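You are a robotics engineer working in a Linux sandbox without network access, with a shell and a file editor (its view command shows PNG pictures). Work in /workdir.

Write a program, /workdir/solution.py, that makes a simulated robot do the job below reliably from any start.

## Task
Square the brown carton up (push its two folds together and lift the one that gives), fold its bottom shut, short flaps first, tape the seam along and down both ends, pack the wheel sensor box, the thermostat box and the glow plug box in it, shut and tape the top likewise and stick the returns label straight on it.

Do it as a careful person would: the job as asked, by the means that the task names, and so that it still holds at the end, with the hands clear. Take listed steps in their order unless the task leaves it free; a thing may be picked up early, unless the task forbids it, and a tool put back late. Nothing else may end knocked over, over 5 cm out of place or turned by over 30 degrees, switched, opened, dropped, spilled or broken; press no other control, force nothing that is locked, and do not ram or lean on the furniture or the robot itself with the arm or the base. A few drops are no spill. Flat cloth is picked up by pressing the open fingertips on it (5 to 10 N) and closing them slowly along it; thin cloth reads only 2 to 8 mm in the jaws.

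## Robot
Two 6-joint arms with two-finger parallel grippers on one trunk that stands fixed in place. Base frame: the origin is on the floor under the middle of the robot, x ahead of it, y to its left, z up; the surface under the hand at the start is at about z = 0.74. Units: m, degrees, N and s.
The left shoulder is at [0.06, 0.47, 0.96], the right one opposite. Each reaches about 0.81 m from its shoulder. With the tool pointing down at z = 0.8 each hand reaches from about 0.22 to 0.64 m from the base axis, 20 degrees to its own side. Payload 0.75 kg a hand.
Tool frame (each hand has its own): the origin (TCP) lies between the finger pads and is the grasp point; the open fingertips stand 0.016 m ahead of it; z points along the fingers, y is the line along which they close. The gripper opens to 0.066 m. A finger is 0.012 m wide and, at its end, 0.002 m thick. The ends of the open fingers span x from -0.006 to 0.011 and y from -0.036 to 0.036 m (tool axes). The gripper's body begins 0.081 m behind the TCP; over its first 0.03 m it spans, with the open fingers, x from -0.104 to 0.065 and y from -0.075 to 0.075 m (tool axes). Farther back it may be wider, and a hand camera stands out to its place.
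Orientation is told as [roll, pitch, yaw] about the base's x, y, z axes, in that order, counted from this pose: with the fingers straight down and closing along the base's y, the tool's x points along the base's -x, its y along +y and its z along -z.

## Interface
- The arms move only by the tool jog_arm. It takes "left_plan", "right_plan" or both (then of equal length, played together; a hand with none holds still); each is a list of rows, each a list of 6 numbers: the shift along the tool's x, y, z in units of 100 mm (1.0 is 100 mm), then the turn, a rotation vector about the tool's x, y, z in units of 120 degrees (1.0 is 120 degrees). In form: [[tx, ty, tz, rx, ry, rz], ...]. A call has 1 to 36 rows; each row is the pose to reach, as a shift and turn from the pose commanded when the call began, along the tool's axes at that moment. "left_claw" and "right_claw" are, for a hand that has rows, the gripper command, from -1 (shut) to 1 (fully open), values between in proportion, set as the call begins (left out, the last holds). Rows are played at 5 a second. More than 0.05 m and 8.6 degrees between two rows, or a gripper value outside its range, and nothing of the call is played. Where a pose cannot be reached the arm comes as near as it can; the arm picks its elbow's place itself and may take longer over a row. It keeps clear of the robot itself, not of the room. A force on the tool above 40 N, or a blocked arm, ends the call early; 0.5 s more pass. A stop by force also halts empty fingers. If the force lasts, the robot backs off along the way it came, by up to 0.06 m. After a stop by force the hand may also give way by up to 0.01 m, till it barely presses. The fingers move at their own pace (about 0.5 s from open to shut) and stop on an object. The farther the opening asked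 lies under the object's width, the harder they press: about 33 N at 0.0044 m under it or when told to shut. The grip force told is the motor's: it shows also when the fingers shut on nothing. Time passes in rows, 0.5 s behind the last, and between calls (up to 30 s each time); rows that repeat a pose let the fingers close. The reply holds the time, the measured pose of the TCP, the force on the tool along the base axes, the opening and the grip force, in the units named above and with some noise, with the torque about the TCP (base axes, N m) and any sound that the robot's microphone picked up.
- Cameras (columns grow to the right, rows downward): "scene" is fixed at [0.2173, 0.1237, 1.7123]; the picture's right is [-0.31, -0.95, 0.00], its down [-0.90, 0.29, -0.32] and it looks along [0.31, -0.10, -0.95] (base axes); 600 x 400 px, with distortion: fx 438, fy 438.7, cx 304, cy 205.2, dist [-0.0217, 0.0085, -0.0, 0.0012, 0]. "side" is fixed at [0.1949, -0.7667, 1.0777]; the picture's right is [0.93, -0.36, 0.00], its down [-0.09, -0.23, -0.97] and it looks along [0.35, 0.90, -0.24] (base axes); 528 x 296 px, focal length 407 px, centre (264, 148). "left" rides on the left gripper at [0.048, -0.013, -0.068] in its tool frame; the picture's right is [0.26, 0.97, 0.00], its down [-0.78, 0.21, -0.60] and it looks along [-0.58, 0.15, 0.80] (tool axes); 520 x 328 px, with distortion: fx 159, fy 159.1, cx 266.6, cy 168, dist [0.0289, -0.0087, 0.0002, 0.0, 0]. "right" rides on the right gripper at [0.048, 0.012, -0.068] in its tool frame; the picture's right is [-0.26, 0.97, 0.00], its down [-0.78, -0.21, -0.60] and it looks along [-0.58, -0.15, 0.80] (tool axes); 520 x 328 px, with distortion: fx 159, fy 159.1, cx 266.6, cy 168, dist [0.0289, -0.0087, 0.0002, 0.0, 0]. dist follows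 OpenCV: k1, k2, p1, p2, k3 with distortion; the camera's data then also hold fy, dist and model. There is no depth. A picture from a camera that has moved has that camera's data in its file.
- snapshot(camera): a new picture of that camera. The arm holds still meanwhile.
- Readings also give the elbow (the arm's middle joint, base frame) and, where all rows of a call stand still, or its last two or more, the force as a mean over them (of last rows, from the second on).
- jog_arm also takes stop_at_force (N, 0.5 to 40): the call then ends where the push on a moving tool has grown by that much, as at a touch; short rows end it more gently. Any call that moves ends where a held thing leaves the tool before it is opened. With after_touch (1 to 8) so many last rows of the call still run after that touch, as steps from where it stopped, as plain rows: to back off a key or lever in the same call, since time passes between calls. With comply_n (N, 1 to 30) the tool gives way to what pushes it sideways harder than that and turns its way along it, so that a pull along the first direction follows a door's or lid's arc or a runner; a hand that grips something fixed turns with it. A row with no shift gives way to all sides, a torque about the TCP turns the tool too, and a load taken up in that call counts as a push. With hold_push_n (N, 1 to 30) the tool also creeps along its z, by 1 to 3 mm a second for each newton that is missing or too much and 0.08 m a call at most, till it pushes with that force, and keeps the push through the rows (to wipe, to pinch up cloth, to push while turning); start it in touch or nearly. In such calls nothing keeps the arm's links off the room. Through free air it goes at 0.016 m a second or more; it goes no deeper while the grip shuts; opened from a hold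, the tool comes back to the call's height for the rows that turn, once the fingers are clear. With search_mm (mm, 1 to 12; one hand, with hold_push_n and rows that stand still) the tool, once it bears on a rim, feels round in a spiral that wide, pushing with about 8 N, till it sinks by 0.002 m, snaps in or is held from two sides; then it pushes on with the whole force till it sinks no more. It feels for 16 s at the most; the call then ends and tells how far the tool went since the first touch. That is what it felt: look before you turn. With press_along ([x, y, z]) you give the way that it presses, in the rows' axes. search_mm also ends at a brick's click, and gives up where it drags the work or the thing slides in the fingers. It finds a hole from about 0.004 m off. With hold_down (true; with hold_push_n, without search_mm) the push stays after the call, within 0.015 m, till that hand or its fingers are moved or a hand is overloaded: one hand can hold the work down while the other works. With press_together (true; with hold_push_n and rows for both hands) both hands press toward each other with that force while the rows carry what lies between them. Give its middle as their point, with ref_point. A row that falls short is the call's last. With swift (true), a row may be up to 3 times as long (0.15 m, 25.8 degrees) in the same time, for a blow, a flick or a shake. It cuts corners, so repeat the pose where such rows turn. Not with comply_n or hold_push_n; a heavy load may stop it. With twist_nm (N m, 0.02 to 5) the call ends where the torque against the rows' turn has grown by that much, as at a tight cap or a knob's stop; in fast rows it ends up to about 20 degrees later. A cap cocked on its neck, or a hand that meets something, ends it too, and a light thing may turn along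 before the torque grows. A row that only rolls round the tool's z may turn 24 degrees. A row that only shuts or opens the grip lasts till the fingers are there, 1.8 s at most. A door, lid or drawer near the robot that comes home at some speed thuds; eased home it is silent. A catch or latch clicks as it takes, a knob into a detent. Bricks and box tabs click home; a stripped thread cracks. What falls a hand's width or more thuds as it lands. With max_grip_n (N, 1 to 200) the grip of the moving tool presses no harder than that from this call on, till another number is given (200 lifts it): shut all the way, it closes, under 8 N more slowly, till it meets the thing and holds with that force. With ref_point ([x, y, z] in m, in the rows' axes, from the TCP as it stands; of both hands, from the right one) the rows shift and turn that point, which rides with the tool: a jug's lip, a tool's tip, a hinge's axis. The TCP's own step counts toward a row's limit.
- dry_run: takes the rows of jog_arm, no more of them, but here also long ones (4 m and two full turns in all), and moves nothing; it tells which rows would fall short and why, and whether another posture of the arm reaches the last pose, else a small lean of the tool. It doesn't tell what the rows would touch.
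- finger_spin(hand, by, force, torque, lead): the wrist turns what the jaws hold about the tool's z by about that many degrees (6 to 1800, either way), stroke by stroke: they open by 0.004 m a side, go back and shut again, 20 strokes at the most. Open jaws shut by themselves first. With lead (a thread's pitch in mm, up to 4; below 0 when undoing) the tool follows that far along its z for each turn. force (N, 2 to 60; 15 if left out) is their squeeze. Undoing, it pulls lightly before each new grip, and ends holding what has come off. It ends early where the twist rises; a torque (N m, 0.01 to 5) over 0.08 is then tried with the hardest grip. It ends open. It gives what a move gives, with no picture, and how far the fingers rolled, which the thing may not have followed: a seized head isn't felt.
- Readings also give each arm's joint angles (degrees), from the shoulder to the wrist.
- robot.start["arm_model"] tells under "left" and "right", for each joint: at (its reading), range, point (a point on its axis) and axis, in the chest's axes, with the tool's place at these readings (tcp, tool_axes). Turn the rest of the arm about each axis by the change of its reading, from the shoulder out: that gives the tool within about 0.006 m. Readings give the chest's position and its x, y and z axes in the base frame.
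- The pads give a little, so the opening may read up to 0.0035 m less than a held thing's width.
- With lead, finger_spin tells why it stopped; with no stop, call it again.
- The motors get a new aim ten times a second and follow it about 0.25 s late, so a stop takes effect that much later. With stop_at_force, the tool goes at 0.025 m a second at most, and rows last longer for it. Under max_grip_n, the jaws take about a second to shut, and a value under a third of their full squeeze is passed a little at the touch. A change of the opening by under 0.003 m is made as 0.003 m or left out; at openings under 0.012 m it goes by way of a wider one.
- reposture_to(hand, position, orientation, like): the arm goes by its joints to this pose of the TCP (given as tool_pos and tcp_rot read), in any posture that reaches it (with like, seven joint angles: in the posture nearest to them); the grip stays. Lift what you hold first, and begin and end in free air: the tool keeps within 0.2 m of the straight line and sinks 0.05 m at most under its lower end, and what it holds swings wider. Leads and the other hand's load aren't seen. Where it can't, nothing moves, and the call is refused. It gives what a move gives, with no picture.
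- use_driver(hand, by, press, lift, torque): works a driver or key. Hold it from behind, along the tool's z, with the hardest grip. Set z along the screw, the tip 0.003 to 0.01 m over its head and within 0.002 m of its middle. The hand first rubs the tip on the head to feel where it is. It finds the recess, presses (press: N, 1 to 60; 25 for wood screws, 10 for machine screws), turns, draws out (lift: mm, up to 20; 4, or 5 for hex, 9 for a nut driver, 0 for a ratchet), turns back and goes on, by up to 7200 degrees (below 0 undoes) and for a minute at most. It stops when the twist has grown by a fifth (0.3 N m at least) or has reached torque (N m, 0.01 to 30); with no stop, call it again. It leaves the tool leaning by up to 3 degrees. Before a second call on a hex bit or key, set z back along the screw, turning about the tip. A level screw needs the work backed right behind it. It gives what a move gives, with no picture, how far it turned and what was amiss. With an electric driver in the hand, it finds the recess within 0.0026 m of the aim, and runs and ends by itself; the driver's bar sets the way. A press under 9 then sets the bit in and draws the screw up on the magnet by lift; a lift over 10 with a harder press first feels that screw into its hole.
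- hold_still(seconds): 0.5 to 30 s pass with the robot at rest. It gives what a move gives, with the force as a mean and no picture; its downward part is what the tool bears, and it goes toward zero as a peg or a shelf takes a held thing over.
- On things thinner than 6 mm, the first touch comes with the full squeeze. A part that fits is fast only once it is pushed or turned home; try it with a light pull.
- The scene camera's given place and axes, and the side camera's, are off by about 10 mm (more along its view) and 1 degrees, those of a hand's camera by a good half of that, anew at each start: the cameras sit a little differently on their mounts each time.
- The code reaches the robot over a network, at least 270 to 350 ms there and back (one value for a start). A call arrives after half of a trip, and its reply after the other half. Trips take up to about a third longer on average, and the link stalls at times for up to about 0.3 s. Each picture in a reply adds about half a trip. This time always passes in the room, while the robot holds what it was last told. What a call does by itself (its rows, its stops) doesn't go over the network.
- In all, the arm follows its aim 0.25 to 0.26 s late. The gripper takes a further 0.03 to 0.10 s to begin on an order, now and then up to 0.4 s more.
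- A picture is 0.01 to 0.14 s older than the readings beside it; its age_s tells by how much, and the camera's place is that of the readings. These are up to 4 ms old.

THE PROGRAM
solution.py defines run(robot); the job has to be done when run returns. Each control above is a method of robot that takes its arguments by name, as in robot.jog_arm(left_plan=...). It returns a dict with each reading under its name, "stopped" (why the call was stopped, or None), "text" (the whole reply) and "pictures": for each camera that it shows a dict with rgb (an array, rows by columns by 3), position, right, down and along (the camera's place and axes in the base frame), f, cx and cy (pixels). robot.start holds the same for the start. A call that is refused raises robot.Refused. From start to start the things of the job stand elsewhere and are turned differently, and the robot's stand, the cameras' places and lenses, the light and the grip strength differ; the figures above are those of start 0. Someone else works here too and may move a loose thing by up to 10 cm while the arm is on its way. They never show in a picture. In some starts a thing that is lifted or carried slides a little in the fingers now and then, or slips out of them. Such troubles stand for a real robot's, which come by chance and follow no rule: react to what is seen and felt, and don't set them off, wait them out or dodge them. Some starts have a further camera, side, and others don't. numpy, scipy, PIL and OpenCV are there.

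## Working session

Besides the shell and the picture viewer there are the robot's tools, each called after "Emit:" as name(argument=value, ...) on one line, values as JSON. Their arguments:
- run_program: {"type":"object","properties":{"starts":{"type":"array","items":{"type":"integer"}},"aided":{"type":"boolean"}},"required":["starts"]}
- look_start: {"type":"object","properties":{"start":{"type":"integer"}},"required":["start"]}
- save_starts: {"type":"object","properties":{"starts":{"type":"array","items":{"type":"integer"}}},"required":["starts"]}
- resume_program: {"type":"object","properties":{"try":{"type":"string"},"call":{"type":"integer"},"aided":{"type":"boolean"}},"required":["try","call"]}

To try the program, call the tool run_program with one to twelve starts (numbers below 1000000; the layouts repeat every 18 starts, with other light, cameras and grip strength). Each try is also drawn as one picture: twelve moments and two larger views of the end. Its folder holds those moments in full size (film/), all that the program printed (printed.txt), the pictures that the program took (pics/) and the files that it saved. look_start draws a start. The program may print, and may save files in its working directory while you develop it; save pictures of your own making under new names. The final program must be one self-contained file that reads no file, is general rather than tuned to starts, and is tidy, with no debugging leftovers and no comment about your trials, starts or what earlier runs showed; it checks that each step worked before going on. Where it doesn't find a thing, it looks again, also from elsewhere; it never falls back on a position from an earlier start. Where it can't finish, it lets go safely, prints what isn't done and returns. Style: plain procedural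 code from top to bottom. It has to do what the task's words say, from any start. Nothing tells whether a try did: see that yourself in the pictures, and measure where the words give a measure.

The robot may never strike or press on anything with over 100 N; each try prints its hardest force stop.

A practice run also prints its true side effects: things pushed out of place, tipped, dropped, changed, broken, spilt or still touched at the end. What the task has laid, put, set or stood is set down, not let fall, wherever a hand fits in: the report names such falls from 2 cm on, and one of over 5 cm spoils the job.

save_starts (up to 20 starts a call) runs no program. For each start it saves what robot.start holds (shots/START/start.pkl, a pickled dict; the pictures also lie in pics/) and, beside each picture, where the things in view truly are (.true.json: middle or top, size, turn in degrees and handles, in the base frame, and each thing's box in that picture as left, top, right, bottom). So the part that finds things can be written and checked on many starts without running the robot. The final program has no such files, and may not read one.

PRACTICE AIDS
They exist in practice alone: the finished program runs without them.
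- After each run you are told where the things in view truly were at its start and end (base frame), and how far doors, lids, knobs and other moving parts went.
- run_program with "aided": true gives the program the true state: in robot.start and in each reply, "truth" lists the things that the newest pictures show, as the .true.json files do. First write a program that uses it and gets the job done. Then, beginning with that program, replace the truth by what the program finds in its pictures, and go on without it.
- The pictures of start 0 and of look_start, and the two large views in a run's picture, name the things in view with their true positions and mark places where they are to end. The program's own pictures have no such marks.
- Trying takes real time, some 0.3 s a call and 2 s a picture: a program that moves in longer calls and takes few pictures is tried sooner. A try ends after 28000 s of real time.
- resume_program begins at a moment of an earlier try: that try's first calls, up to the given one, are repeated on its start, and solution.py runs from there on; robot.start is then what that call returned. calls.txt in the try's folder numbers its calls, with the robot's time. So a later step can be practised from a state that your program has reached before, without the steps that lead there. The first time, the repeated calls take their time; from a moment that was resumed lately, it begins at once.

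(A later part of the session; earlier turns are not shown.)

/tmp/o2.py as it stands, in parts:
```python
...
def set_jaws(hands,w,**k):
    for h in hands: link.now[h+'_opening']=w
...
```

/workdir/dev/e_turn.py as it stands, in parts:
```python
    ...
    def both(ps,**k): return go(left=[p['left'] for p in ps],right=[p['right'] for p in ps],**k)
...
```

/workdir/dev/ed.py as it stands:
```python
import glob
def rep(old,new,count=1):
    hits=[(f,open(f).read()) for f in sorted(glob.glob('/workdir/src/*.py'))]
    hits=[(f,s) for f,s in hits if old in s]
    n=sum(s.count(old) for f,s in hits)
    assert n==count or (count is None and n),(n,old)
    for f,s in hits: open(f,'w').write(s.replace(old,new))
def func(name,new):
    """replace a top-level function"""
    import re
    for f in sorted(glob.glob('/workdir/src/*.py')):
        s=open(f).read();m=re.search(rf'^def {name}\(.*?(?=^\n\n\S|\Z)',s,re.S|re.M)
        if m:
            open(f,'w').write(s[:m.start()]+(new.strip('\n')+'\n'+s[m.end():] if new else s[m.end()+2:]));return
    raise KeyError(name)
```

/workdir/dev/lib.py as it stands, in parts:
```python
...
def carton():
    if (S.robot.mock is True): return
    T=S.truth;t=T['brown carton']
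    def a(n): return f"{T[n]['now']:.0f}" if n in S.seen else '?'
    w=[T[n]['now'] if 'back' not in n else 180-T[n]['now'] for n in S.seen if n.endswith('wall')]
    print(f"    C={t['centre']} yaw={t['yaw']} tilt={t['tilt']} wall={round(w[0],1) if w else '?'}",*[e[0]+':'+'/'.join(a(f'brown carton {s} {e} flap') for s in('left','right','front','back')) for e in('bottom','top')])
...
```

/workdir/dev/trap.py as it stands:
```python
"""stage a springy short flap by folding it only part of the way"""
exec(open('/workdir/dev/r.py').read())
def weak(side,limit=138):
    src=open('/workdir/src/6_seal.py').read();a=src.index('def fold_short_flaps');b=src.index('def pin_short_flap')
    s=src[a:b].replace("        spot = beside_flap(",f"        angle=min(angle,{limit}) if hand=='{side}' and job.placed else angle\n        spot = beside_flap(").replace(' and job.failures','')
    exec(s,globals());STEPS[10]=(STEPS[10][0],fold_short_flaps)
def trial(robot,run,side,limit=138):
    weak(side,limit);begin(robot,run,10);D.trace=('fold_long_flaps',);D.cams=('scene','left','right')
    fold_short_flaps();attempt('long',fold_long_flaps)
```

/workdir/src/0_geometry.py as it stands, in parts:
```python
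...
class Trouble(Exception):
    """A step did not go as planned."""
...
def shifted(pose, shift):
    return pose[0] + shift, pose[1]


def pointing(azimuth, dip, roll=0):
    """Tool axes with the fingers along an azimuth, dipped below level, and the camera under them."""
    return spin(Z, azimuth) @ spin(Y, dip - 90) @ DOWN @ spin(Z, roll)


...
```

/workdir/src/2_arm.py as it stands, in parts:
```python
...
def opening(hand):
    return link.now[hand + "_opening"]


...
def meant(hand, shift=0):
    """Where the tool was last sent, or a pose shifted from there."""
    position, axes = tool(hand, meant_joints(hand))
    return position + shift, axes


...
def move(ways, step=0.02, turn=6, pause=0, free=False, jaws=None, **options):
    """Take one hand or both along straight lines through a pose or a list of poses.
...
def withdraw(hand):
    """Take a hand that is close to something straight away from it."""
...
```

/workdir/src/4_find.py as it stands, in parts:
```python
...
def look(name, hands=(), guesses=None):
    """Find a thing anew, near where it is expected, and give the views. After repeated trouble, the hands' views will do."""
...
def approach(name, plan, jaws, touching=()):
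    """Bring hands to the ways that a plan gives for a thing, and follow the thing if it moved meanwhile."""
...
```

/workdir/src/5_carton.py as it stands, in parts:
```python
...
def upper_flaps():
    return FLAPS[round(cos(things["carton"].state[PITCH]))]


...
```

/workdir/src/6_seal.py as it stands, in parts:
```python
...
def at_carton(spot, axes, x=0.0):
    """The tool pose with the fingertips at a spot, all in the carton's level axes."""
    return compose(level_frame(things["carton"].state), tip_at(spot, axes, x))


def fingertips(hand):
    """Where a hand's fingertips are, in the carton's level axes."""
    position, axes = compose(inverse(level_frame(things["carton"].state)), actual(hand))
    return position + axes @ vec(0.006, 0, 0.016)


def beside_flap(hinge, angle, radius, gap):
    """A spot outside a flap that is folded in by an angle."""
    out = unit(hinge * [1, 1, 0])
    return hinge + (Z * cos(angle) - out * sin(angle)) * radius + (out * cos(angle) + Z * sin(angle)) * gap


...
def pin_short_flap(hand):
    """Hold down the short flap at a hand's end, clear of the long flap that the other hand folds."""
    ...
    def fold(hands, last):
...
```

```bash
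cd /workdir; sed -n 1,235p src/7_pack.py
```

```text
# ---------------------------------------------------------------- packing

FLOOR = BENCH + 2 * BOARD
# The boxes lie side by side along the seam: at the near wall, at the far wall, and the last between them.
SLOTS = dict(zip(BOXES, (-1, 1, 0)))
# Where on the bench (x, y) the left hand takes a box most easily.
HANDY = vec(0.47, 0.36)


def box_opening(name):
    return min(BOXES[name][1][1] + 0.016, 0.066)


def picking_way(name):
    """The best way to come down on a box, and the room that it has."""
    height = BOXES[name][1][2] / 2 + (-0.004 if SLOTS[name] else 0.003)
    ways = [[compose(place(name), (Z * (height + above), pointing(turn, 70))) for above in (0.055, 0)] for turn in (0, 180)]
    return max([(way, room("left", way, box_opening(name), [name])) for way in ways], key=lambda pair: pair[1])


def clearances(name, shift):
    """The gaps between a box and the things around it, from the start of a shift to its end."""
    own = blocks(name)[0]
    spots = own.middle + (np.array(list(product(np.linspace(-1, 1, 7), (-1, 0, 1), (-1, 1)))) * own.half) @ own.axes.T
    return np.min([distance(spots + np.linspace(0 * X, shift, 9)[:, None], block) for block in blocks_around(name)], axis=(0, 2))


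def freeing_stroke(name):
    """The shortest clear drag to where the hand has reach and room to take a box; else one that shoves its neighbours along."""
    def frees(shift):
        clear = clearances(name, shift)
        state[:] = flat + np.r_[shift, 0, 0, 0]
        good = clear.min() > min(clear[0] - 0.001, 0.005) and state[0] > min(now[0], 0.37) and picking_way(name)[1] > 0.008
        state[:] = now
        return good

    state, now, flat = things[name].state, things[name].state.copy(), box_states(name)[0]
    shifts = [spin(Z, now[YAW] + turn) @ X * far for far, turn in product((0.03, 0.06, 0.09, 0.13, 0.18), range(0, 360, 30))]
    shift = next(filter(frees, shifts), unit(vec(*HANDY - now[:2], 0)) * 0.06)
    return now[:3] + Z * BOXES[name][1][2] / 2 - unit(shift) * 0.006, shift, 0


def box_states(name):
    """How a box may rest: flat; after trouble, as it may have slipped from the hand, also on a side, an end or another box."""
    def resting(*tilt):
        return on_bench(name, [*state[:2], 0, *tilt, state[YAW]])

    state = things[name].state
    if not job.failures:
        return [resting(0, 0)]
    tilts = (0, 0), (90, 0), (0, 90), (35, 0), (-35, 0), (0, 30), (0, -30)
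    stacked = [resting(1, 0) + np.r_[Z * height, 0, 0, 0] for height in (0.028, 0.04)]
    return [resting(*tilt) for tilt in tilts] + stacked + [state.copy()]


def look_closely(name):
    """See how a box rests, from high enough to clear two boxes."""
    spot = vec(*things[name].state[:2], BENCH)
    axes = pointing(heading(spot - shoulder("left")), 80)
    ways = [[(spot + Z * height + axes[:, 0] * back, axes)] for height, back in product((0.15, 0.23), (0.02, 0.08))]
    begin_way("left", roomiest("left", ways, 0.066, ()), 0.066, ())
    look(name, ["left"], box_states(name))


def lies_flat(name):
    """Whether a box has a broad face up, more or less."""
    return place(name)[1][2, 2] > 0.4


def tip_flat(name):
    """Pinch a box that stands on a side or an end, slide it to where there is room, and lean it over till it lies down."""
    def plan():
        (middle, axes), found = place(name), []
        for far, out, turn in product((0, 0.05, -0.05, 0.1, -0.1), (axes[:, 2], -axes[:, 2]), (90, -90)):
            along, edge = np.cross(Z, out), vec(*middle[:2], BENCH) + out * thickness / 2
            pinch = Z * (2 * (middle[2] - BENCH) - 0.006) - out * thickness / 2, pointing(heading(out) + turn, 75)
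            arc = [compose((edge + along * far, spin(along, angle)), pinch) for angle in range(0, 51, 10)]
            way = [shifted(pinch, edge + Z * 0.05), shifted(pinch, edge), *arc, shifted(arc[-1], (out + Z) * 0.03)]
            clear = clearances(name, along * far + out * 0.05)[-1]
            found.append((min(2.5 * clear, room("left", way, thickness + 0.016, [name])), way))
        return {"left": max(found, key=lambda pair: pair[0])[1]}

    thickness = BOXES[name][1][2]
    begin_way("left", plan()["left"][:1], thickness + 0.016, [name])
    look(name, ["left"], box_states(name))
    if lies_flat(name):
        return
    way = approach(name, plan, thickness + 0.016)["left"]
    move({"left": way[:2]}, step=0.005)
    grip(["left"], 10, thickness - 0.006, thickness + 0.004)
    try:
        move({"left": way[2:-1]}, step=0.008)
    finally:
        things[name].state[:2] = meant("left")[0][:2]
        move({"left": meant("left", way[-1][0] - way[-2][0])}, step=0.005, jaws=thickness + 0.016, free=True)


def take_box(name):
    """Take a box off the bench, after tipping it flat or dragging it free if need be."""
    if job.failures:
        look_closely(name)
    for _ in range(7):
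        way, space = picking_way(name)
        if not lies_flat(name):
            tip_flat(name)
        elif space < 0.001:
            drag(name, "left", 0.015, partial(freeing_stroke, name))
        else:
            begin_way("left", way, box_opening(name), [name])
        look(name, ["left"], box_states(name))
        way, space = picking_way(name)
        if lies_flat(name) and space > -0.001 and alike(way[0], meant("left")):
            move({"left": way}, step=0.005, jaws=box_opening(name), stop_at_force=22 + 3 * job.failures)
            grip(["left"], 14, BOXES[name][1][1] - 0.006, BOXES[name][1][1] + 0.004)
            hold("left", name, 1)
            things[name].state[1] = 0
            move({"left": shifted(way[0], Z * 0.02)}, free=True)
            return
    raise Trouble(f"the {name} cannot be taken")


def entering_way(hand, pose):
    """The way into the open carton, down to a pose."""
    home = unit((shoulder(hand) - pose[0]) * [1, 1, 0])
    return [shifted(pose, Z * (BENCH + height - pose[0][2]) + home * back) for height, back in ((0.25, 0.05), (0.16, 0.01))] + [pose]


def in_carton(name):
    """The corners of a box, in the carton's level axes."""
    position, axes = compose(inverse(level_frame(things["carton"].state)), place(name))
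    return position + (list(product((-0.5, 0.5), repeat=3)) * BOXES[name][1]) @ axes.T


def middle_gap():
    """From where to where, across the carton, the first two boxes leave room for the third."""
    near, far, _ = BOXES
    return vec(in_carton(near)[:, 0].max(), in_carton(far)[:, 0].min())


def look_inside(names):
    """Look straight down into the carton and find some boxes on its floor."""
    rest("right")
    ways = [[at_carton(vec(0, 0.05, 0.17), pointing(-90, 70, roll))] for roll in (160, -160, 145, -145)]
    begin_way("left", roomiest("left", ways, 0.066, ()), 0.066, ())
    views = look("carton", ["left"])[1:]
    middle, axes = level_frame(things["carton"].state)
    for name in names:
        x, y, _ = middle + axes[:, 0] * SLOTS[name] * 0.05
        guess = vec(x, y, FLOOR + BOXES[name][1][2] / 2, 0, 0, heading(axes[:, 1]))
        if not locate(views, name, [guess], (0.05, 0.05, 30), 0.33):
            raise Trouble(f"the {name} is not seen in the carton")


def work_inside(hand, spots, dips, roll, lean):
    """Take the shut fingertips through some spots in the carton, leaning so that the hand stays in its middle."""
    def way_at(dip):
        poses = [at_carton(vec(x, y, z), spin(Y, np.clip(-550 * x, -lean, lean)) @ pointing(-90, dip + 200 * y, roll), 0.006)
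                 for x, y, z in spots]
        return entering_way(hand, poses[0]) + poses[1:-1] + entering_way(hand, poses[-1])[::-1]

    rest("right" if hand == "left" else "left")
    way = roomiest(hand, map(way_at, dips), 0, ("carton", *BOXES))
    begin_way(hand, way, 0, ("carton", *BOXES))
    move({hand: way[:3]}, step=0.015, free=True)
    move({hand: way[2:-2]}, step=0.006, turn=4)
    move({hand: way[-2:]}, free=True)
    look_inside(job.placed)


def spread_boxes(width):
    """Push the two packed boxes to the long walls, each near both its ends."""
    look_inside(job.placed)
    for beyond in (0.001, 0.004, 0.008):
        if np.diff(middle_gap()) > width + 0.009:
            return
        spots = [(middle_gap().mean(), 0)]
        for name, along in zip(np.repeat(job.placed, 2), (-0.024, 0.016, 0.012, -0.02)):
            x, y = SLOTS[name] * (WIDE / 2 - BOXES[name][1][1] + beyond), in_carton(name)[:, 1].mean() + along
            spots += [(x / 3, y), (x, y), (x / 3, y)]
        work_inside("left", [(x, y, -0.028) for x, y in spots + [(0, 0)]], (68, 64, 60), roll=0, lean=20)
    if np.diff(middle_gap()) < width + 0.004:
        raise Trouble("there is no room for the last box")


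def centre_boxes():
    """Draw the boxes by their ends to the middle of the seam, clear of where the short flaps swing."""
    def overhang(name):
        corners = in_carton(name)
        swept = np.sqrt(FLAP**2 - (SHORT_HINGE - corners[:, 2].max())**2)
        return abs(corners[:, 1]).max() + swept - END

    seek("carton")
    to_work()
    look_inside(BOXES)
    for beyond, name in product((0.001, 0.002, 0.004), BOXES):
        if overhang(name) > -0.003:
            x, y, z = in_carton(name).mean(axis=0).clip(-0.039, 0.039)
            end = np.sign(y) * (BOXES[name][1][0] / 2 + 0.016 - beyond)
            start = end + y + np.sign(y) * 0.007
            down = [(0, np.sign(y) * 0.045, 0.012), (x, start, 0.012), (x, start, z + 0.004)]
            work_inside("right", [*down, (x, end, z + 0.004), *down[::-1]], vec(92, 95, 98) + 4 * np.sign(y),
                        roll=180 * (y < 0), lean=14)
    if max(map(overhang, BOXES)) > 0 and not job.failures:
        raise Trouble("a box lies in the way of the short flaps")


def put_in(name):
    """Set the held box down in its slot. Near a wall it is tilted, and the hand dodges round the flap's edge."""
    state, size, side = things[name].state, BOXES[name][1], SLOTS[name]

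    def plan():
        middle, axes = level_frame(things["carton"].state)
        spot = middle * [1, 1, 0] + axes @ vec(across + sin(17 * side) * (size[2] / 2 - 0.004), 0.004 if side < 0 else 0.001, 0)
        spot[2] = FLOOR + lift + (size[2] * cos(17 * side) + size[1] * abs(sin(17 * side))) / 2
        poses = [compose((spot, axes @ spin(Y, -17 * side) @ spin(Z, turn)), inverse(pose_of(state))) for turn in (90, -90)]
        *above, pose = entering_way("left", min(poses, key=lambda pose: pose[1][:, 2] @ axes[:, 1]))
        dodge = [shifted(pose, axes @ vec(-side * x, 0, z)) for x, z in ((0, 0.09), (0.014, 0.068), (0.014, 0.042))]
        return {"left": [*above, *dodge, pose]}

    across, lift, play = (0.028 * side, 0.002, 0.01) if side else (middle_gap().mean(), 0.01, 0.006)
    approach("carton", plan, None, BOXES)
    look_in_hand(name)
    way = plan()["left"]
    move({"left": way[:-1]}, step=0.009, free=not side)
    move({"left": way[-1]}, step=0.009)
    if actual("left")[0][2] > way[-1][0][2] + 0.013:
        move({"left": way[1::-1]}, step=0.012, free=True)
        raise Trouble(f"the {name} does not get down to the carton's floor")
    unhold(name)
    set_jaws(["left"], size[1] + play)
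    move({"left": way[1::-1]}, step=0.012, free=True)


def pack(name):
    if things[name].holder:
```

```bash
cd /workdir; python3 - <<'E'
import sys;sys.path.insert(0,'dev')
from ed import rep
rep("spot, axes = vec(0.022, 0.098, 0) * SIDE[hand], pointing(-90 * SIDE[hand] - 5, 40)","spot, axes = vec(0.022, 0.103, 0) * SIDE[hand], pointing(-90 * SIDE[hand] - 5, 33)")
rep("for height in (0.04, -0.012)]}","for height in (0.04, -0.033)]}")
rep('"""Hold down the short flap at a hand\'s end, clear of the long flap that the other hand folds."""','"""Press across the hinge of the short flap at a hand\'s end, which holds down both the flap and the carton."""')
E
```

```text
(no output)
```

Emit:
resume_program(try="154_start609", call=381, aided=true)

```text
start 609: the program ran to its end; ended at 1095 s after 63 calls; force stops 0; side effects: returns carton front top is still touched; picture: runs/175_start609/film.png
truly, at the start (base frame, m): wheel sensor box middle [0.404, 0.362, 0.758], turned 173.0 degrees; brown carton inside top [0.435, 0.065, 0.828], turned -90.0 degrees; thermostat box middle [0.462, 0.237, 0.76], turned 87.0 degrees; glow plug box middle [0.627, 0.277, 0.754], turned -83.0 degrees; returns label middle [0.405, -0.33, 0.815], turned -90.0 degrees; brown carton left bottom flap middle [0.39, 0.1, 0.749], turned to 0.0 degrees (shut 90.0, open 0.0); brown carton front bottom flap middle [0.386, 0.065, 0.742], turned to 0.0 degrees (shut 90.0, open 0.0); brown carton left wall middle [0.48, 0.1, 0.749], turned to 2.0 degrees (shut 90.0, open 0.0); brown carton back bottom flap middle [0.386, -0.105, 0.752], turned to 0.0 degrees (shut 90.0, open 0.0); brown carton right bottom flap middle [0.39, -0.14, 0.745], turned to -0.0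 degrees (shut 90.0, open 0.0); brown carton left top flap middle [0.57, 0.1, 0.749], turned to 0.0 degrees (shut 90.0, open 0.0); brown carton front top flap middle [0.574, 0.065, 0.742], turned to 0.0 degrees (shut 90.0, open 0.0); brown carton back wall middle [0.48, -0.105, 0.752], turned to 178.0 degrees (shut 90.0, open 0.0); brown carton back top flap middle [0.574, -0.105, 0.752], turned to 0.0 degrees (shut 90.0, open 0.0); label feeder middle [0.431, -0.33, 0.777], turned -90.0 degrees
truly, at the end (base frame, m): brown carton middle [0.478, -0.018, 0.792], turned -39.0 degrees; wheel sensor box middle [0.392, -0.133, 0.765], turned 143.0 degrees; brown carton inside top [0.423, -0.086, 0.748], turned -39.0 degrees; thermostat box middle [0.461, -0.049, 0.765], turned -40.0 degrees; glow plug box middle [0.427, -0.091, 0.761], turned -40.0 degrees; returns label middle [0.405, -0.33, 0.815], turned -90.0 degrees; brown carton left top flap middle [0.365, -0.038, 0.837], turned to 92.9 degrees (shut 90.0, open 0.0); brown carton front top flap middle [0.465, -0.034, 0.882], turned to 27.1 degrees (shut 90.0, open 0.0); brown carton left wall middle [0.33, -0.012, 0.792], turned to 88.0 degrees (shut 90.0, open 0.0); brown carton back top flap middle [0.373, -0.158, 0.886], turned to -1.3 degrees (shut 90.0, open 0.0); brown carton left bottom flap middle [0.365, -0.038, 0.745], turned to 89.7 degrees (shut 90.0, open 0.0); brown carton right top flap middle [0.486, -0.139, 0.846], turned to 80.9 degrees (shut 90.0, open 0.0); brown carton back wall middle [0.373, -0.158, 0.792], turned to 92.0 degrees (shut 90.0, open 0.0); brown carton right bottom flap middle [0.486, -0.138, 0.745], turned to 89.7 degrees (shut 90.0, open 0.0); brown carton right wall middle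 [0.52, -0.164, 0.792], turned to 88.0 degrees (shut 90.0, open 0.0); label feeder middle [0.431, -0.33, 0.777], turned -90.0 degrees
truly, parts that move: brown carton left bottom flap turns from 90 (shut) to 0 (open) degrees: 0 at the start, 0 to 89.8 on the way, 89.7 at the end; brown carton front bottom flap turns from 90 (shut) to 0 (open) degrees: 0 at the start, 0 to 90.1 on the way, 90 at the end; brown carton left wall turns from 90 (shut) to 0 (open) degrees: 2 at the start, 2 to 88 on the way, 88 at the end; brown carton back bottom flap turns from 90 (shut) to 0 (open) degrees: 0 at the start, 0 to 90.1 on the way, 90.1 at the end; brown carton right bottom flap turns from 90 (shut) to 0 (open) degrees: -0 at the start, -0 to 89.8 on the way, 89.7 at the end; brown carton left top flap turns from 90 (shut) to 0 (open) degrees: 0 at the start, 0 to 152.6 on the way, 92.9 at the end; brown carton front top flap turns from 90 (shut) to 0 (open) degrees: 0 at the start, -0.9 to 53.3 on the way, 27.1 at the end; brown carton back wall turns from 90 (shut) to 0 (open) degrees: 178 at the start, 92 to 178 on the way, 92 at the end
[444] Trouble while long: the right hand has no room or reach for its work.
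```

```bash
cd /workdir; cut -c1-220 runs/175_start609/log.txt | grep -v "^\[...\]   \. .*swing" | tail -34
```

```text
[382] look carton s 0.83 (430,-51,792) 0 360 39 90 90/90/90/90 -1/1/-2/-1 | true (421,-54,792) 0 360 38 88 90/?/90/90 1/-1/-1/-1 2s
[383]   . approach:130>set_jaws:370 lF=(8,-13,2) o=0.0
[385]   . approach:130>set_jaws:370 rF=(1,0,1) o=0.0
[389] look carton slr 0.80 (428,-48,792) 0 360 39 88 90/90/90/90 0/-1/-2/-1 | true (421,-54,792) 0 360 38 88 90/90/?/? 1/-1/-1/-1 2s
[390]   .  lF=(11,-13,0) o=0.0 rF=(-11,-4,4) o=0.0
[391]   . 
[392]   .  lF=(5,-7,-1) o=0.0 rF=(-10,-4,-2) o=0.0
[395] look carton slr 0.78 (429,-48,792) 0 360 39 87 90/90/90/90 93/93/-1/-1 | true (422,-53,792) 0 360 39 88 90/90/?/? 93/80/-1/-1 2s
[395] scan (429,-48,792) 0 360 39 87 90/90/90/90 94/78/-1/-1 | true (422,-53,792) 0 360 39 88 90/90/?/? 93/80/-1/-1
[399]      true  true (422,-53,792) 0 360 39 88 90/90/?/? 93/80/-1/-1 ltip=(344,55,921) rtip=(476,-139,891)
[401] look carton sr 0.82 (428,-48,792) 0 360 39 88 90/90/90/90 94/79/-2/-2 | true (422,-53,792) 0 360 39 88 90/90/?/? 93/80/-1/-1 2s
[402]   . fold_long_flaps:87>pin_short_flap:56 rF=(-15,-8,21) o=0.0
[405]      true  true (425,-52,792) 0 360 40 88 90/90/?/? 93/113/-1/-1 ltip=(344,55,921) rtip=(478,-133,840)
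[406]   . fold_long_flaps:88>fold:77>set_jaws:370 lF=(2,-4,-3) o=47.6
[409]      true  true (425,-52,792) 0 360 40 88 90/90/?/? 93/113/-1/-1 ltip=(343,56,920) rtip=(478,-133,840)
[413]      true  true (425,-52,792) 0 360 40 88 90/90/?/90 93/113/-1/-1 ltip=(453,57,961) rtip=(478,-133,840)
[415] look carton sl 0.79 (432,-47,792) 0 360 41 88 90/90/90/90 94/79/-2/-2 | true (425,-52,792) 0 360 40 88 ?/90/?/90 93/113/-1/-1 2s
[416]   . fold_long_flaps:88>fold:78 lF=(3,3,7) o=48.1
[419]      true  true (425,-52,792) 0 360 40 88 90/90/?/90 93/113/-1/53 ltip=(404,10,889) rtip=(478,-133,840)
[420]   . fold_long_flaps:90>fold:76>withdraw:353 rF=(-12,-3,7) o=0.0
[423]      true  true (425,-88,792) 0 360 51 88 90/90/?/? 93/103/-1/27 ltip=(398,7,883) rtip=(504,-166,846)
[424]   . fold_long_flaps:90>fold:77>set_jaws:370 rF=(-12,-2,8) o=0.0
[427]      true  true (425,-88,792) 0 360 51 88 90/90/?/? 93/103/-1/27 ltip=(398,7,883) rtip=(504,-166,847)
[431]      true  true (425,-88,792) 0 360 51 88 90/90/?/? 93/81/-1/27 ltip=(398,7,883) rtip=(304,39,1163)
[435]      true  true (425,-88,792) 0 360 51 88 90/90/?/? 93/81/-1/27 ltip=(398,7,883) rtip=(346,8,1131)
[439]      true  true (425,-88,792) 0 360 51 88 90/90/?/? 93/81/-1/27 ltip=(398,7,883) rtip=(300,-67,955)
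[441] look carton sr 0.68 (433,-83,792) 0 360 53 89 90/90/90/90 88/88/55/-1 | true (425,-88,792) 0 360 51 88 90/90/?/? 93/81/-1/27 2s
[441] NO POSTURE right -inf
[441]    10 (345,-83,884) (54,13,122,-92,1,93) wheel sensor box0 0.089
[441] raised at fold_long_flaps:90>fold:78>approach:130
[441] == cp t441 t=1089
[444] state (433,-83,792) 0 360 53 89 90/90/90/90 88/88/55/-1 | true (425,-88,792) 0 360 51 88 90/90/?/? 93/81/-1/27
[444] Trouble while long: the right hand has no room or reach for its work.
```

```bash
cd /workdir; python3 - <<'E'
import sys;sys.path.insert(0,'dev')
from ed import rep
rep("""            withdraw(hand)
            set_jaws([hand], 0.048 * (hand == "left"))""","""            set_jaws([hand], 0.048 * (hand == "left"))""")
rep("""        fold([folding], 55)
""","""        fold([folding], 55)
        move({pinning: meant(pinning, Z * 0.075)}, step=0.01, free=True)
""")
E
```

```text
(no output)
```

Emit:
resume_program(try="154_start609", call=381, aided=true)

```text
start 609: the program ran to its end; ended at 1106 s after 75 calls; force stops 1, the hardest at 41 N; side effects: returns carton back top is still touched; returns carton front top is still touched; picture: runs/176_start609/film.png
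truly, at the start (base frame, m): wheel sensor box middle [0.404, 0.362, 0.758], turned 173.0 degrees; brown carton inside top [0.435, 0.065, 0.828], turned -90.0 degrees; thermostat box middle [0.462, 0.237, 0.76], turned 87.0 degrees; glow plug box middle [0.627, 0.277, 0.754], turned -83.0 degrees; returns label middle [0.405, -0.33, 0.815], turned -90.0 degrees; brown carton left bottom flap middle [0.39, 0.1, 0.749], turned to 0.0 degrees (shut 90.0, open 0.0); brown carton front bottom flap middle [0.386, 0.065, 0.742], turned to 0.0 degrees (shut 90.0, open 0.0); brown carton left wall middle [0.48, 0.1, 0.749], turned to 2.0 degrees (shut 90.0, open 0.0); brown carton back bottom flap middle [0.386, -0.105, 0.752], turned to 0.0 degrees (shut 90.0, open 0.0); brown carton right bottom flap middle [0.39, -0.14, 0.745], turned to -0.0 degrees (shut 90.0, open 0.0); brown carton left top flap middle [0.57, 0.1, 0.749], turned to 0.0 degrees (shut 90.0, open 0.0); brown carton front top flap middle [0.574, 0.065, 0.742], turned to 0.0 degrees (shut 90.0, open 0.0); brown carton back wall middle [0.48, -0.105, 0.752], turned to 178.0 degrees (shut 90.0, open 0.0); brown carton back top flap middle [0.574, -0.105, 0.752], turned to 0.0 degrees (shut 90.0, open 0.0); label feeder middle [0.431, -0.33, 0.777], turned -90.0 degrees
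truly, at the end (base frame, m): brown carton middle [0.484, 0.017, 0.792], turned -44.0 degrees; thermostat box middle [0.466, -0.012, 0.765], turned -46.0 degrees; glow plug box middle [0.427, -0.05, 0.761], turned -46.0 degrees; returns label middle [0.405, -0.33, 0.815], turned -90.0 degrees; brown carton left top flap middle [0.369, 0.01, 0.837], turned to 92.9 degrees (shut 90.0, open 0.0); brown carton front top flap middle [0.457, -0.01, 0.862], turned to 63.8 degrees (shut 90.0, open 0.0); brown carton back top flap middle [0.391, -0.083, 0.865], turned to 59.3 degrees (shut 90.0, open 0.0); brown carton left wall middle [0.338, 0.039, 0.792], turned to 88.6 degrees (shut 90.0, open 0.0); brown carton back wall middle [0.365, -0.109, 0.792], turned to 91.4 degrees (shut 90.0, open 0.0); brown carton left bottom flap middle [0.369, 0.01, 0.745], turned to 89.7 degrees (shut 90.0, open 0.0); brown carton right top flap middle [0.48, -0.102, 0.84], turned to 88.7 degrees (shut 90.0, open 0.0); brown carton right wall middle [0.511, -0.131, 0.792], turned to 88.6 degrees (shut 90.0, open 0.0); label feeder middle [0.431, -0.33, 0.777], turned -90.0 degrees; carton leaflet middle [0.849, -0.04, 0.873], turned -90.0 degrees
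truly, parts that move: brown carton left bottom flap turns from 90 (shut) to 0 (open) degrees: 0 at the start, 0 to 89.8 on the way, 89.7 at the end; brown carton front bottom flap turns from 90 (shut) to 0 (open) degrees: 0 at the start, 0 to 90.1 on the way, 90 at the end; brown carton left wall turns from 90 (shut) to 0 (open) degrees: 2 at the start, 2 to 88.6 on the way, 88.6 at the end; brown carton back bottom flap turns from 90 (shut) to 0 (open) degrees: 0 at the start, 0 to 90.1 on the way, 90.1 at the end; brown carton right bottom flap turns from 90 (shut) to 0 (open) degrees: -0 at the start, -0 to 89.8 on the way, 89.7 at the end; brown carton left top flap turns from 90 (shut) to 0 (open) degrees: 0 at the start, 0 to 152.6 on the way, 92.9 at the end; brown carton front top flap turns from 90 (shut) to 0 (open) degrees: 0 at the start, -0.9 to 66.7 on the way, 63.8 at the end; brown carton back wall turns from 90 (shut) to 0 (open) degrees: 178 at the start, 91.4 to 178 on the way, 91.4 at the end
[456] Trouble while long: stopped in row 2 (left hand): the force on the tool passed its limit at 41 N (the readings are from after the
```

```bash
cd /workdir; cut -c1-220 runs/176_start609/log.txt | grep -v "^\[...\]   \. .*swing" | tail -26
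```

```text
[402]   . fold_long_flaps:86>pin_short_flap:56 rF=(-16,-9,22) o=0.0
[405]      true  true (424,-52,792) 0 360 39 88 90/90/?/? 93/112/-1/-1 ltip=(345,54,922) rtip=(475,-134,840)
[406]   . fold_long_flaps:87>fold:76>set_jaws:370 lF=(5,-6,-2) o=48.1
[409]      true  true (424,-52,792) 0 360 39 88 90/90/?/? 93/112/-1/-1 ltip=(344,55,920) rtip=(475,-134,840)
[413]      true  true (424,-52,792) 0 360 39 88 90/90/?/90 93/112/-1/-1 ltip=(453,56,959) rtip=(475,-134,840)
[415] look carton sl 0.78 (431,-47,792) 0 360 40 88 90/90/90/90 94/80/-1/-1 | true (424,-52,792) 0 360 39 88 ?/90/?/90 93/112/-1/-1 2s
[416]   . fold_long_flaps:87>fold:77 lF=(3,1,8) o=48.6
[419]      true  true (424,-52,792) 0 360 39 88 90/90/?/90 93/112/-1/52 ltip=(404,12,890) rtip=(476,-134,840)
[420]   . fold_long_flaps:88 rF=(0,1,-4) o=0.0
[423]      true  true (424,-52,792) 0 360 39 88 90/90/?/? 93/86/-1/54 ltip=(402,10,888) rtip=(471,-138,889)
[424]   . fold_long_flaps:90>fold:76>set_jaws:370 rF=(4,2,-4) o=0.0
[427]      true  true (424,-52,792) 0 360 39 88 90/90/?/? 93/86/-1/54 ltip=(402,10,888) rtip=(471,-138,890)
[431]      true  true (424,-52,792) 0 360 39 88 90/90/?/? 93/86/-1/54 ltip=(402,10,888) rtip=(379,0,1120)
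[435]      true  true (424,-53,792) 0 360 39 88 ?/90/?/? 93/86/-1/54 ltip=(402,10,888) rtip=(416,-37,1097)
[439]      true  true (424,-52,792) 0 360 39 88 90/90/?/? 93/86/-1/54 ltip=(402,10,888) rtip=(299,-66,957)
[441] look carton sr 0.77 (430,-47,792) 0 360 41 89 90/90/90/90 88/88/55/-1 | true (424,-52,792) 0 360 39 88 90/90/?/? 93/86/-1/54 2s
[442]   . fold_long_flaps:90>fold:77 rF=(-8,-15,28) o=0.0
[445]      true  true (432,-40,792) 0 360 41 89 90/90/?/? 93/88/41/56 ltip=(415,22,881) rtip=(357,-17,888)
[446]   . fold_long_flaps:91 lF=(3,28,21) o=46.0
[449]      true  true (425,-45,792) 0 360 45 89 90/90/?/? 93/89/59/67 ltip=(416,21,863) rtip=(356,-21,875)
[450]   . fold_long_flaps:93 lF=(1,0,4) o=48.1 stopped in row 2 (left hand): the force on the tool passed its limit at 41 N (the readings are from after the stop); the commanded pose is now the measured one
[453]      true  true (425,-46,792) 0 360 45 89 90/?/?/? 93/89/59/64 ltip=(418,21,864) rtip=(356,-21,875)
[453] raised at fold_long_flaps:93
[453] == cp t453 t=1102
[456] state (430,-47,792) 0 360 41 89 90/90/90/90 90/90/90/90 | true (425,-46,792) 0 360 45 89 90/?/?/? 93/89/59/64
[456] Trouble while long: stopped in row 2 (left hand): the force on the tool passed its limit at 41 N (the readings are from after the stop); the commanded pose is now the measured one.
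```

```bash
cd /workdir; python3 - <<'E'
import sys;sys.path.insert(0,'dev')
from ed import rep,func
func('fold_long_flaps','''
def fold_long_flaps():
    """Fold both long flaps shut, the nearer one ahead, so that the open left hand ends up holding down both.

    They would jam on a short flap that springs up. Then the hands take turns, one always holding that flap down.
    """
    def push(hand, angle, gap=0.0):
        gap += np.interp(angle, (0, 90), (0.002, -0.003))
        if hand == "left":
            spot = beside_flap(vec(FLANK, 0, LONG_HINGE), angle, 0.063, gap) + vec(-opening("left") / 2, 0.07, 0)
            return at_carton(spot - X * np.interp(angle, (40, 80), (0, slide)), pointing(-90, 50), 0.006)
        spot = beside_flap(vec(-FLANK, 0, LONG_HINGE), np.interp(angle, (0, 20, 55), (0, 20, 90)),
                           np.interp(angle, (30, 55), (0.063, 0.04)), gap + 0.004)
        return at_carton(spot + Y * 0.07, pointing(0, 45))

    def fold(last, **openings):
        def plan():
            return {hand: [shifted(push(hand, 0, 0.02), Z * 0.05), push(hand, 0, 0.02)]
                    + [push(hand, angle) for angle in range(0, last + 1, 5)] for hand in openings}

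        for hand, width in openings.items():
            set_jaws([hand], width)
        move(approach("carton", plan, None))

    state, (*short, far, near) = things["carton"].state, upper_flaps()
    # An empty carton slides a little before its unbroken creases give.
    slide = 0.012 if state[PITCH] == 180 and state[[far, near]].max() < 20 else 0
    if state[short].min() >= LEVEL:
        fold(90, left=0.048, right=0)
    else:
        pinning = list(SIDE)[state[short].argmin()]
        pin_short_flap(pinning)
        state[short] = 88
        if pinning == "right":
            fold(60, left=0)
            state[far] = 60
            move({"right": meant("right", Z * 0.075)}, step=0.01, free=True)
        fold(55, right=0)
        state[near] = 90
        move({"right": push("right", 90, -0.012)}, step=0.004)
        move({"left": meant("left", Z * 0.075)}, step=0.01, free=True)
        fold(90, left=0.048)
    state[upper_flaps()] = 90
    move({"left": push("left", 90, -0.007)}, step=0.004)
    move({"right": [push("right", 90, 0.02), push("right", 20, 0.05)]}, step=0.01, free=True)
    look("carton", SIDE)
    across, _, height = fingertips("left")
    if abs(across) > 0.02 or height > LID + 0.009:
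        raise Trouble("the long flaps do not lie shut under the left hand")
''')
E
grep -n "def opening" -A3 src/*.py; grep -n "def upper_flaps" -A6 src/*.py; sed -n 52,72p src/4_find.py
```

```text
src/2_arm.py:90:def opening(hand):
src/2_arm.py-91-    return link.now[hand + "_opening"]
src/2_arm.py-92-
src/2_arm.py-93-
src/5_carton.py:12:def upper_flaps():
src/5_carton.py-13-    return FLAPS[round(cos(things["carton"].state[PITCH]))]
src/5_carton.py-14-
src/5_carton.py-15-
src/5_carton.py-16-def sheared(state, angle):
src/5_carton.py-17-    """The state of the lying carton once its short walls have swung to an angle."""
src/5_carton.py-18-    other = state.copy()

def usual_reach(name):
    return 0.11, 0.11, 90 if name in BOXES else 30


def look(name, hands=(), guesses=None):
    """Find a thing anew, near where it is expected, and give the views. After repeated trouble, the hands' views will do."""
    views = [snapshot(camera) for camera in ("scene", *hands)]
    guesses = guesses or [things[name].state.copy()]
    for view in sorted(views, key=lambda view: view.camera == "scene" and in_view(view, name) < 0.5):
        if locate([view] + [other for other in views if other is not view], name, guesses, usual_reach(name)):
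            keep_track(views)
            return views
    if hands and job.failures > 1 and locate(views[1:], name, guesses, usual_reach(name), 0.65):
        return views
    raise Trouble(f"the {name} is not seen where it should be")


def keep_track(views):
    """Follow the things that wait on the bench, as they may have been moved."""
    for name in ("gun", "label", *BOXES):
```

Emit:
resume_program(try="154_start609", call=381, aided=true)

```text
start 609: the program ran to its end; ended at 1143 s after 106 calls; force stops 0; side effects: returns carton front top is still touched; returns carton back top is still touched; picture: runs/177_start609/film.png
truly, at the start (base frame, m): wheel sensor box middle [0.404, 0.362, 0.758], turned 173.0 degrees; brown carton inside top [0.435, 0.065, 0.828], turned -90.0 degrees; thermostat box middle [0.462, 0.237, 0.76], turned 87.0 degrees; glow plug box middle [0.627, 0.277, 0.754], turned -83.0 degrees; returns label middle [0.405, -0.33, 0.815], turned -90.0 degrees; brown carton left bottom flap middle [0.39, 0.1, 0.749], turned to 0.0 degrees (shut 90.0, open 0.0); brown carton front bottom flap middle [0.386, 0.065, 0.742], turned to 0.0 degrees (shut 90.0, open 0.0); brown carton left wall middle [0.48, 0.1, 0.749], turned to 2.0 degrees (shut 90.0, open 0.0); brown carton back bottom flap middle [0.386, -0.105, 0.752], turned to 0.0 degrees (shut 90.0, open 0.0); brown carton right bottom flap middle [0.39, -0.14, 0.745], turned to -0.0 degrees (shut 90.0, open 0.0); brown carton left top flap middle [0.57, 0.1, 0.749], turned to 0.0 degrees (shut 90.0, open 0.0); brown carton front top flap middle [0.574, 0.065, 0.742], turned to 0.0 degrees (shut 90.0, open 0.0); brown carton back wall middle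 [0.48, -0.105, 0.752], turned to 178.0 degrees (shut 90.0, open 0.0); brown carton back top flap middle [0.574, -0.105, 0.752], turned to 0.0 degrees (shut 90.0, open 0.0); label feeder middle [0.431, -0.33, 0.777], turned -90.0 degrees
truly, at the end (base frame, m): brown carton middle [0.54, 0.032, 0.792], turned -63.0 degrees; wheel sensor box middle [0.415, -0.041, 0.765], turned 118.0 degrees; brown carton inside top [0.463, -0.008, 0.748], turned -63.0 degrees; glow plug box middle [0.463, -0.017, 0.761], turned -63.0 degrees; returns label middle [0.405, -0.33, 0.815], turned -90.0 degrees; brown carton left top flap middle [0.429, 0.06, 0.837], turned to 92.8 degrees (shut 90.0, open 0.0); brown carton left wall middle [0.408, 0.097, 0.792], turned to 88.1 degrees (shut 90.0, open 0.0); brown carton front top flap middle [0.502, 0.012, 0.843], turned to 90.3 degrees (shut 90.0, open 0.0); brown carton back top flap middle [0.387, -0.054, 0.886], turned to -2.4 degrees (shut 90.0, open 0.0); brown carton back wall middle [0.389, -0.053, 0.792], turned to 91.9 degrees (shut 90.0, open 0.0); brown carton back bottom flap middle [0.427, -0.033, 0.742], turned to 90.0 degrees (shut 90.0, open 0.0); brown carton right top flap middle [0.5, -0.081, 0.839], turned to 90.5 degrees (shut 90.0, open 0.0); brown carton right wall middle [0.521, -0.119, 0.792], turned to 88.1 degrees (shut 90.0, open 0.0); label feeder middle [0.431, -0.33, 0.777], turned -90.0 degrees; carton leaflet middle [0.849, -0.04, 0.873], turned -90.0 degrees
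truly, parts that move: brown carton left bottom flap turns from 90 (shut) to 0 (open) degrees: 0 at the start, 0 to 89.8 on the way, 89.7 at the end; brown carton front bottom flap turns from 90 (shut) to 0 (open) degrees: 0 at the start, 0 to 90.1 on the way, 90 at the end; brown carton left wall turns from 90 (shut) to 0 (open) degrees: 2 at the start, 2 to 88.1 on the way, 88.1 at the end; brown carton back bottom flap turns from 90 (shut) to 0 (open) degrees: 0 at the start, 0 to 90.1 on the way, 90 at the end; brown carton right bottom flap turns from 90 (shut) to 0 (open) degrees: -0 at the start, -0 to 89.8 on the way, 89.7 at the end; brown carton left top flap turns from 90 (shut) to 0 (open) degrees: 0 at the start, 0 to 152.7 on the way, 92.8 at the end; brown carton front top flap turns from 90 (shut) to 0 (open) degrees: 0 at the start, -0.9 to 90.3 on the way, 90.3 at the end; brown carton back wall turns from 90 (shut) to 0 (open) degrees: 178 at the start, 91.9 to 178 on the way, 91.9 at the end
[487] Trouble while long: the carton is not seen where it should be.
```

```bash
cd /workdir; cut -c1-200 runs/177_start609/log.txt | grep -v "^\[...\]   \. .*swing" | tail -30
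```

```text
[427]      true  true (422,-54,792) 0 360 40 88 90/90/?/? 93/87/-1/57 ltip=(419,24,884) rtip=(471,-138,891)
[431]      true  true (422,-54,792) 0 360 40 88 90/90/?/? 93/87/-1/58 ltip=(419,24,884) rtip=(395,-27,1003)
[435]      true  true (422,-53,792) 0 360 40 88 ?/90/?/? 93/87/-1/58 ltip=(419,24,884) rtip=(424,-71,981)
[439]      true  true (422,-54,792) 0 360 40 88 90/90/?/? 93/87/-1/58 ltip=(419,24,884) rtip=(299,-65,956)
[441] look carton sr 0.77 (429,-48,792) 0 360 41 89 90/90/90/90 88/88/59/-2 | true (422,-54,792) 0 360 40 88 90/90/?/? 93/87/-1/58 2s
[442]   . fold_long_flaps:95>fold:80 rF=(-0,0,2) o=0.0
[445]      true  true (444,-24,792) 0 360 26 88 90/90/90/? 93/83/1/33 ltip=(414,22,877) rtip=(347,-26,846)
[446]   . fold_long_flaps:97 rF=(0,-0,2) o=0.0
[449]      true  true (444,-24,792) 0 360 26 88 90/90/90/? 93/83/1/33 ltip=(414,22,877) rtip=(347,-26,832)
[450]   . fold_long_flaps:98 lF=(-0,1,-5) o=0.0
[453]      true  true (444,-24,792) 0 360 26 88 90/90/90/? 93/83/1/33 ltip=(413,23,951) rtip=(347,-26,832)
[454]   . fold_long_flaps:99>fold:79>set_jaws:370 lF=(0,1,-6) o=48.1
[457]      true  true (443,-25,792) 0 360 26 88 90/90/90/? 93/83/1/33 ltip=(412,22,952) rtip=(347,-26,832)
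[461]      true  true (443,-25,792) 0 360 26 88 90/90/90/90 93/83/1/33 ltip=(451,56,962) rtip=(346,-26,832)
[463] look carton sl 0.55 (447,-20,792) 0 360 29 89 90/90/90/90 88/88/58/90 | true (443,-25,792) 0 360 26 88 90/90/90/90 93/83/1/33 2s
[467]      true  true (443,-25,792) 0 360 26 88 90/90/90/90 93/83/1/33 ltip=(488,79,957) rtip=(346,-26,832)
[469] look carton sl 0.59 (450,-19,792) 0 360 27 88 90/90/90/90 88/88/58/90 | true (443,-25,792) 0 360 26 88 90/90/90/? 93/83/1/33 2s
[470]   . fold_long_flaps:99>fold:80 lF=(2,-1,8) o=48.1
[473]      true  true (440,-27,792) 0 360 27 88 ?/90/90/? 93/90/1/88 ltip=(425,39,853) rtip=(346,-26,832)
[474]   . fold_long_flaps:101 lF=(-0,4,14) o=47.8
[477]      true  true (440,-27,792) 0 360 27 88 ?/?/90/? 93/90/1/90 ltip=(426,38,850) rtip=(346,-26,832)
[478]   . fold_long_flaps:102 rF=(3,8,-4) o=0.0
[481]      true  true (464,-11,792) 0 360 27 88 ?/?/90/? 93/91/-2/90 ltip=(434,43,849) rtip=(315,-9,921)
[484] look carton slr FAIL (450,-19,792) 0 360 27 88 90/90/90/90 90/90/90/90 | true (464,-11,792) 0 360 27 88 ?/?/90/? 93/91/-2/90 2s
[484] look carton lsr FAIL (450,-19,792) 0 360 27 88 90/90/90/90 90/90/90/90 | true (464,-11,792) 0 360 27 88 ?/?/90/? 93/91/-2/90 2s
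[484] look carton rsl FAIL (450,-19,792) 0 360 27 88 90/90/90/90 90/90/90/90 | true (464,-11,792) 0 360 27 88 ?/?/90/? 93/91/-2/90 2s
[484] raised at fold_long_flaps:103>look:67
[484] == cp t484 t=1134
[487] state (450,-19,792) 0 360 27 88 90/90/90/90 90/90/90/90 | true (464,-11,792) 0 360 27 88 ?/?/90/? 93/91/-2/90
[487] Trouble while long: the carton is not seen where it should be.
```

```bash
cd /workdir; python3 - <<'E'
import sys;sys.path.insert(0,'dev')
from ed import rep,func
func('pin_short_flap','''
def pinning_way(hand, *heights):
    """Poses that press across the hinge of the short flap at a hand's end, which holds down both flap and carton."""
    spot, axes = vec(0.022, 0.103, 0) * SIDE[hand], pointing(-90 * SIDE[hand] - 5, 33)
    return {hand: [at_carton(spot + Z * (LID + height), axes, 0.006) for height in heights]}
''')
rep("""        pin_short_flap(pinning)
""","""        move(approach("carton", partial(pinning_way, pinning, 0.04, -0.03), 0), step=0.008)
""")
rep("""            fold(60, left=0)
            state[far] = 60
""","""            fold(90, left=0)
            state[far] = 90
            move(pinning_way("left", 0, -0.015), step=0.006)
""")
E
sed -i "s/def pin_short_flap/def pinning_way/" dev/trap.py
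```

```text
(no output)
```

Emit:
resume_program(try="154_start609", call=381, aided=true)

```text
start 609: the program ran to its end; ended at 1141 s after 109 calls; force stops 0; side effects: returns carton back top is still touched; returns carton front top is still touched; picture: runs/178_start609/film.png
truly, at the start (base frame, m): wheel sensor box middle [0.404, 0.362, 0.758], turned 173.0 degrees; brown carton inside top [0.435, 0.065, 0.828], turned -90.0 degrees; thermostat box middle [0.462, 0.237, 0.76], turned 87.0 degrees; glow plug box middle [0.627, 0.277, 0.754], turned -83.0 degrees; returns label middle [0.405, -0.33, 0.815], turned -90.0 degrees; brown carton left bottom flap middle [0.39, 0.1, 0.749], turned to 0.0 degrees (shut 90.0, open 0.0); brown carton front bottom flap middle [0.386, 0.065, 0.742], turned to 0.0 degrees (shut 90.0, open 0.0); brown carton left wall middle [0.48, 0.1, 0.749], turned to 2.0 degrees (shut 90.0, open 0.0); brown carton back bottom flap middle [0.386, -0.105, 0.752], turned to 0.0 degrees (shut 90.0, open 0.0); brown carton right bottom flap middle [0.39, -0.14, 0.745], turned to -0.0 degrees (shut 90.0, open 0.0); brown carton left top flap middle [0.57, 0.1, 0.749], turned to 0.0 degrees (shut 90.0, open 0.0); brown carton front top flap middle [0.574, 0.065, 0.742], turned to 0.0 degrees (shut 90.0, open 0.0); brown carton back wall middle [0.48, -0.105, 0.752], turned to 178.0 degrees (shut 90.0, open 0.0); brown carton back top flap middle [0.574, -0.105, 0.752], turned to 0.0 degrees (shut 90.0, open 0.0); label feeder middle [0.431, -0.33, 0.777], turned -90.0 degrees
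truly, at the end (base frame, m): brown carton middle [0.488, 0.004, 0.792], turned -50.0 degrees; returns label middle [0.405, -0.33, 0.815], turned -90.0 degrees; brown carton left top flap middle [0.374, 0.008, 0.837], turned to 93.2 degrees (shut 90.0, open 0.0); brown carton front top flap middle [0.455, -0.023, 0.843], turned to 90.3 degrees (shut 90.0, open 0.0); brown carton left wall middle [0.345, 0.041, 0.792], turned to 88.0 degrees (shut 90.0, open 0.0); brown carton back top flap middle [0.391, -0.083, 0.843], turned to 90.3 degrees (shut 90.0, open 0.0); brown carton back wall middle [0.358, -0.111, 0.792], turned to 92.0 degrees (shut 90.0, open 0.0); brown carton back bottom flap middle [0.391, -0.083, 0.742], turned to 90.0 degrees (shut 90.0, open 0.0); brown carton right top flap middle [0.472, -0.115, 0.839], turned to 90.0 degrees (shut 90.0, open 0.0); brown carton right wall middle [0.501, -0.147, 0.792], turned to 88.0 degrees (shut 90.0, open 0.0); label feeder middle [0.431, -0.33, 0.777], turned -90.0 degrees
truly, parts that move: brown carton left bottom flap turns from 90 (shut) to 0 (open) degrees: 0 at the start, 0 to 89.8 on the way, 89.7 at the end; brown carton front bottom flap turns from 90 (shut) to 0 (open) degrees: 0 at the start, 0 to 90.1 on the way, 90 at the end; brown carton left wall turns from 90 (shut) to 0 (open) degrees: 2 at the start, 2 to 88 on the way, 88 at the end; brown carton back bottom flap turns from 90 (shut) to 0 (open) degrees: 0 at the start, 0 to 90.1 on the way, 90 at the end; brown carton right bottom flap turns from 90 (shut) to 0 (open) degrees: -0 at the start, -0 to 89.8 on the way, 89.7 at the end; brown carton left top flap turns from 90 (shut) to 0 (open) degrees: 0 at the start, 0 to 152.9 on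 the way, 93.2 at the end; brown carton front top flap turns from 90 (shut) to 0 (open) degrees: 0 at the start, -0.9 to 90.4 on the way, 90.3 at the end; brown carton back wall turns from 90 (shut) to 0 (open) degrees: 178 at the start, 92 to 178 on the way, 92 at the end
```

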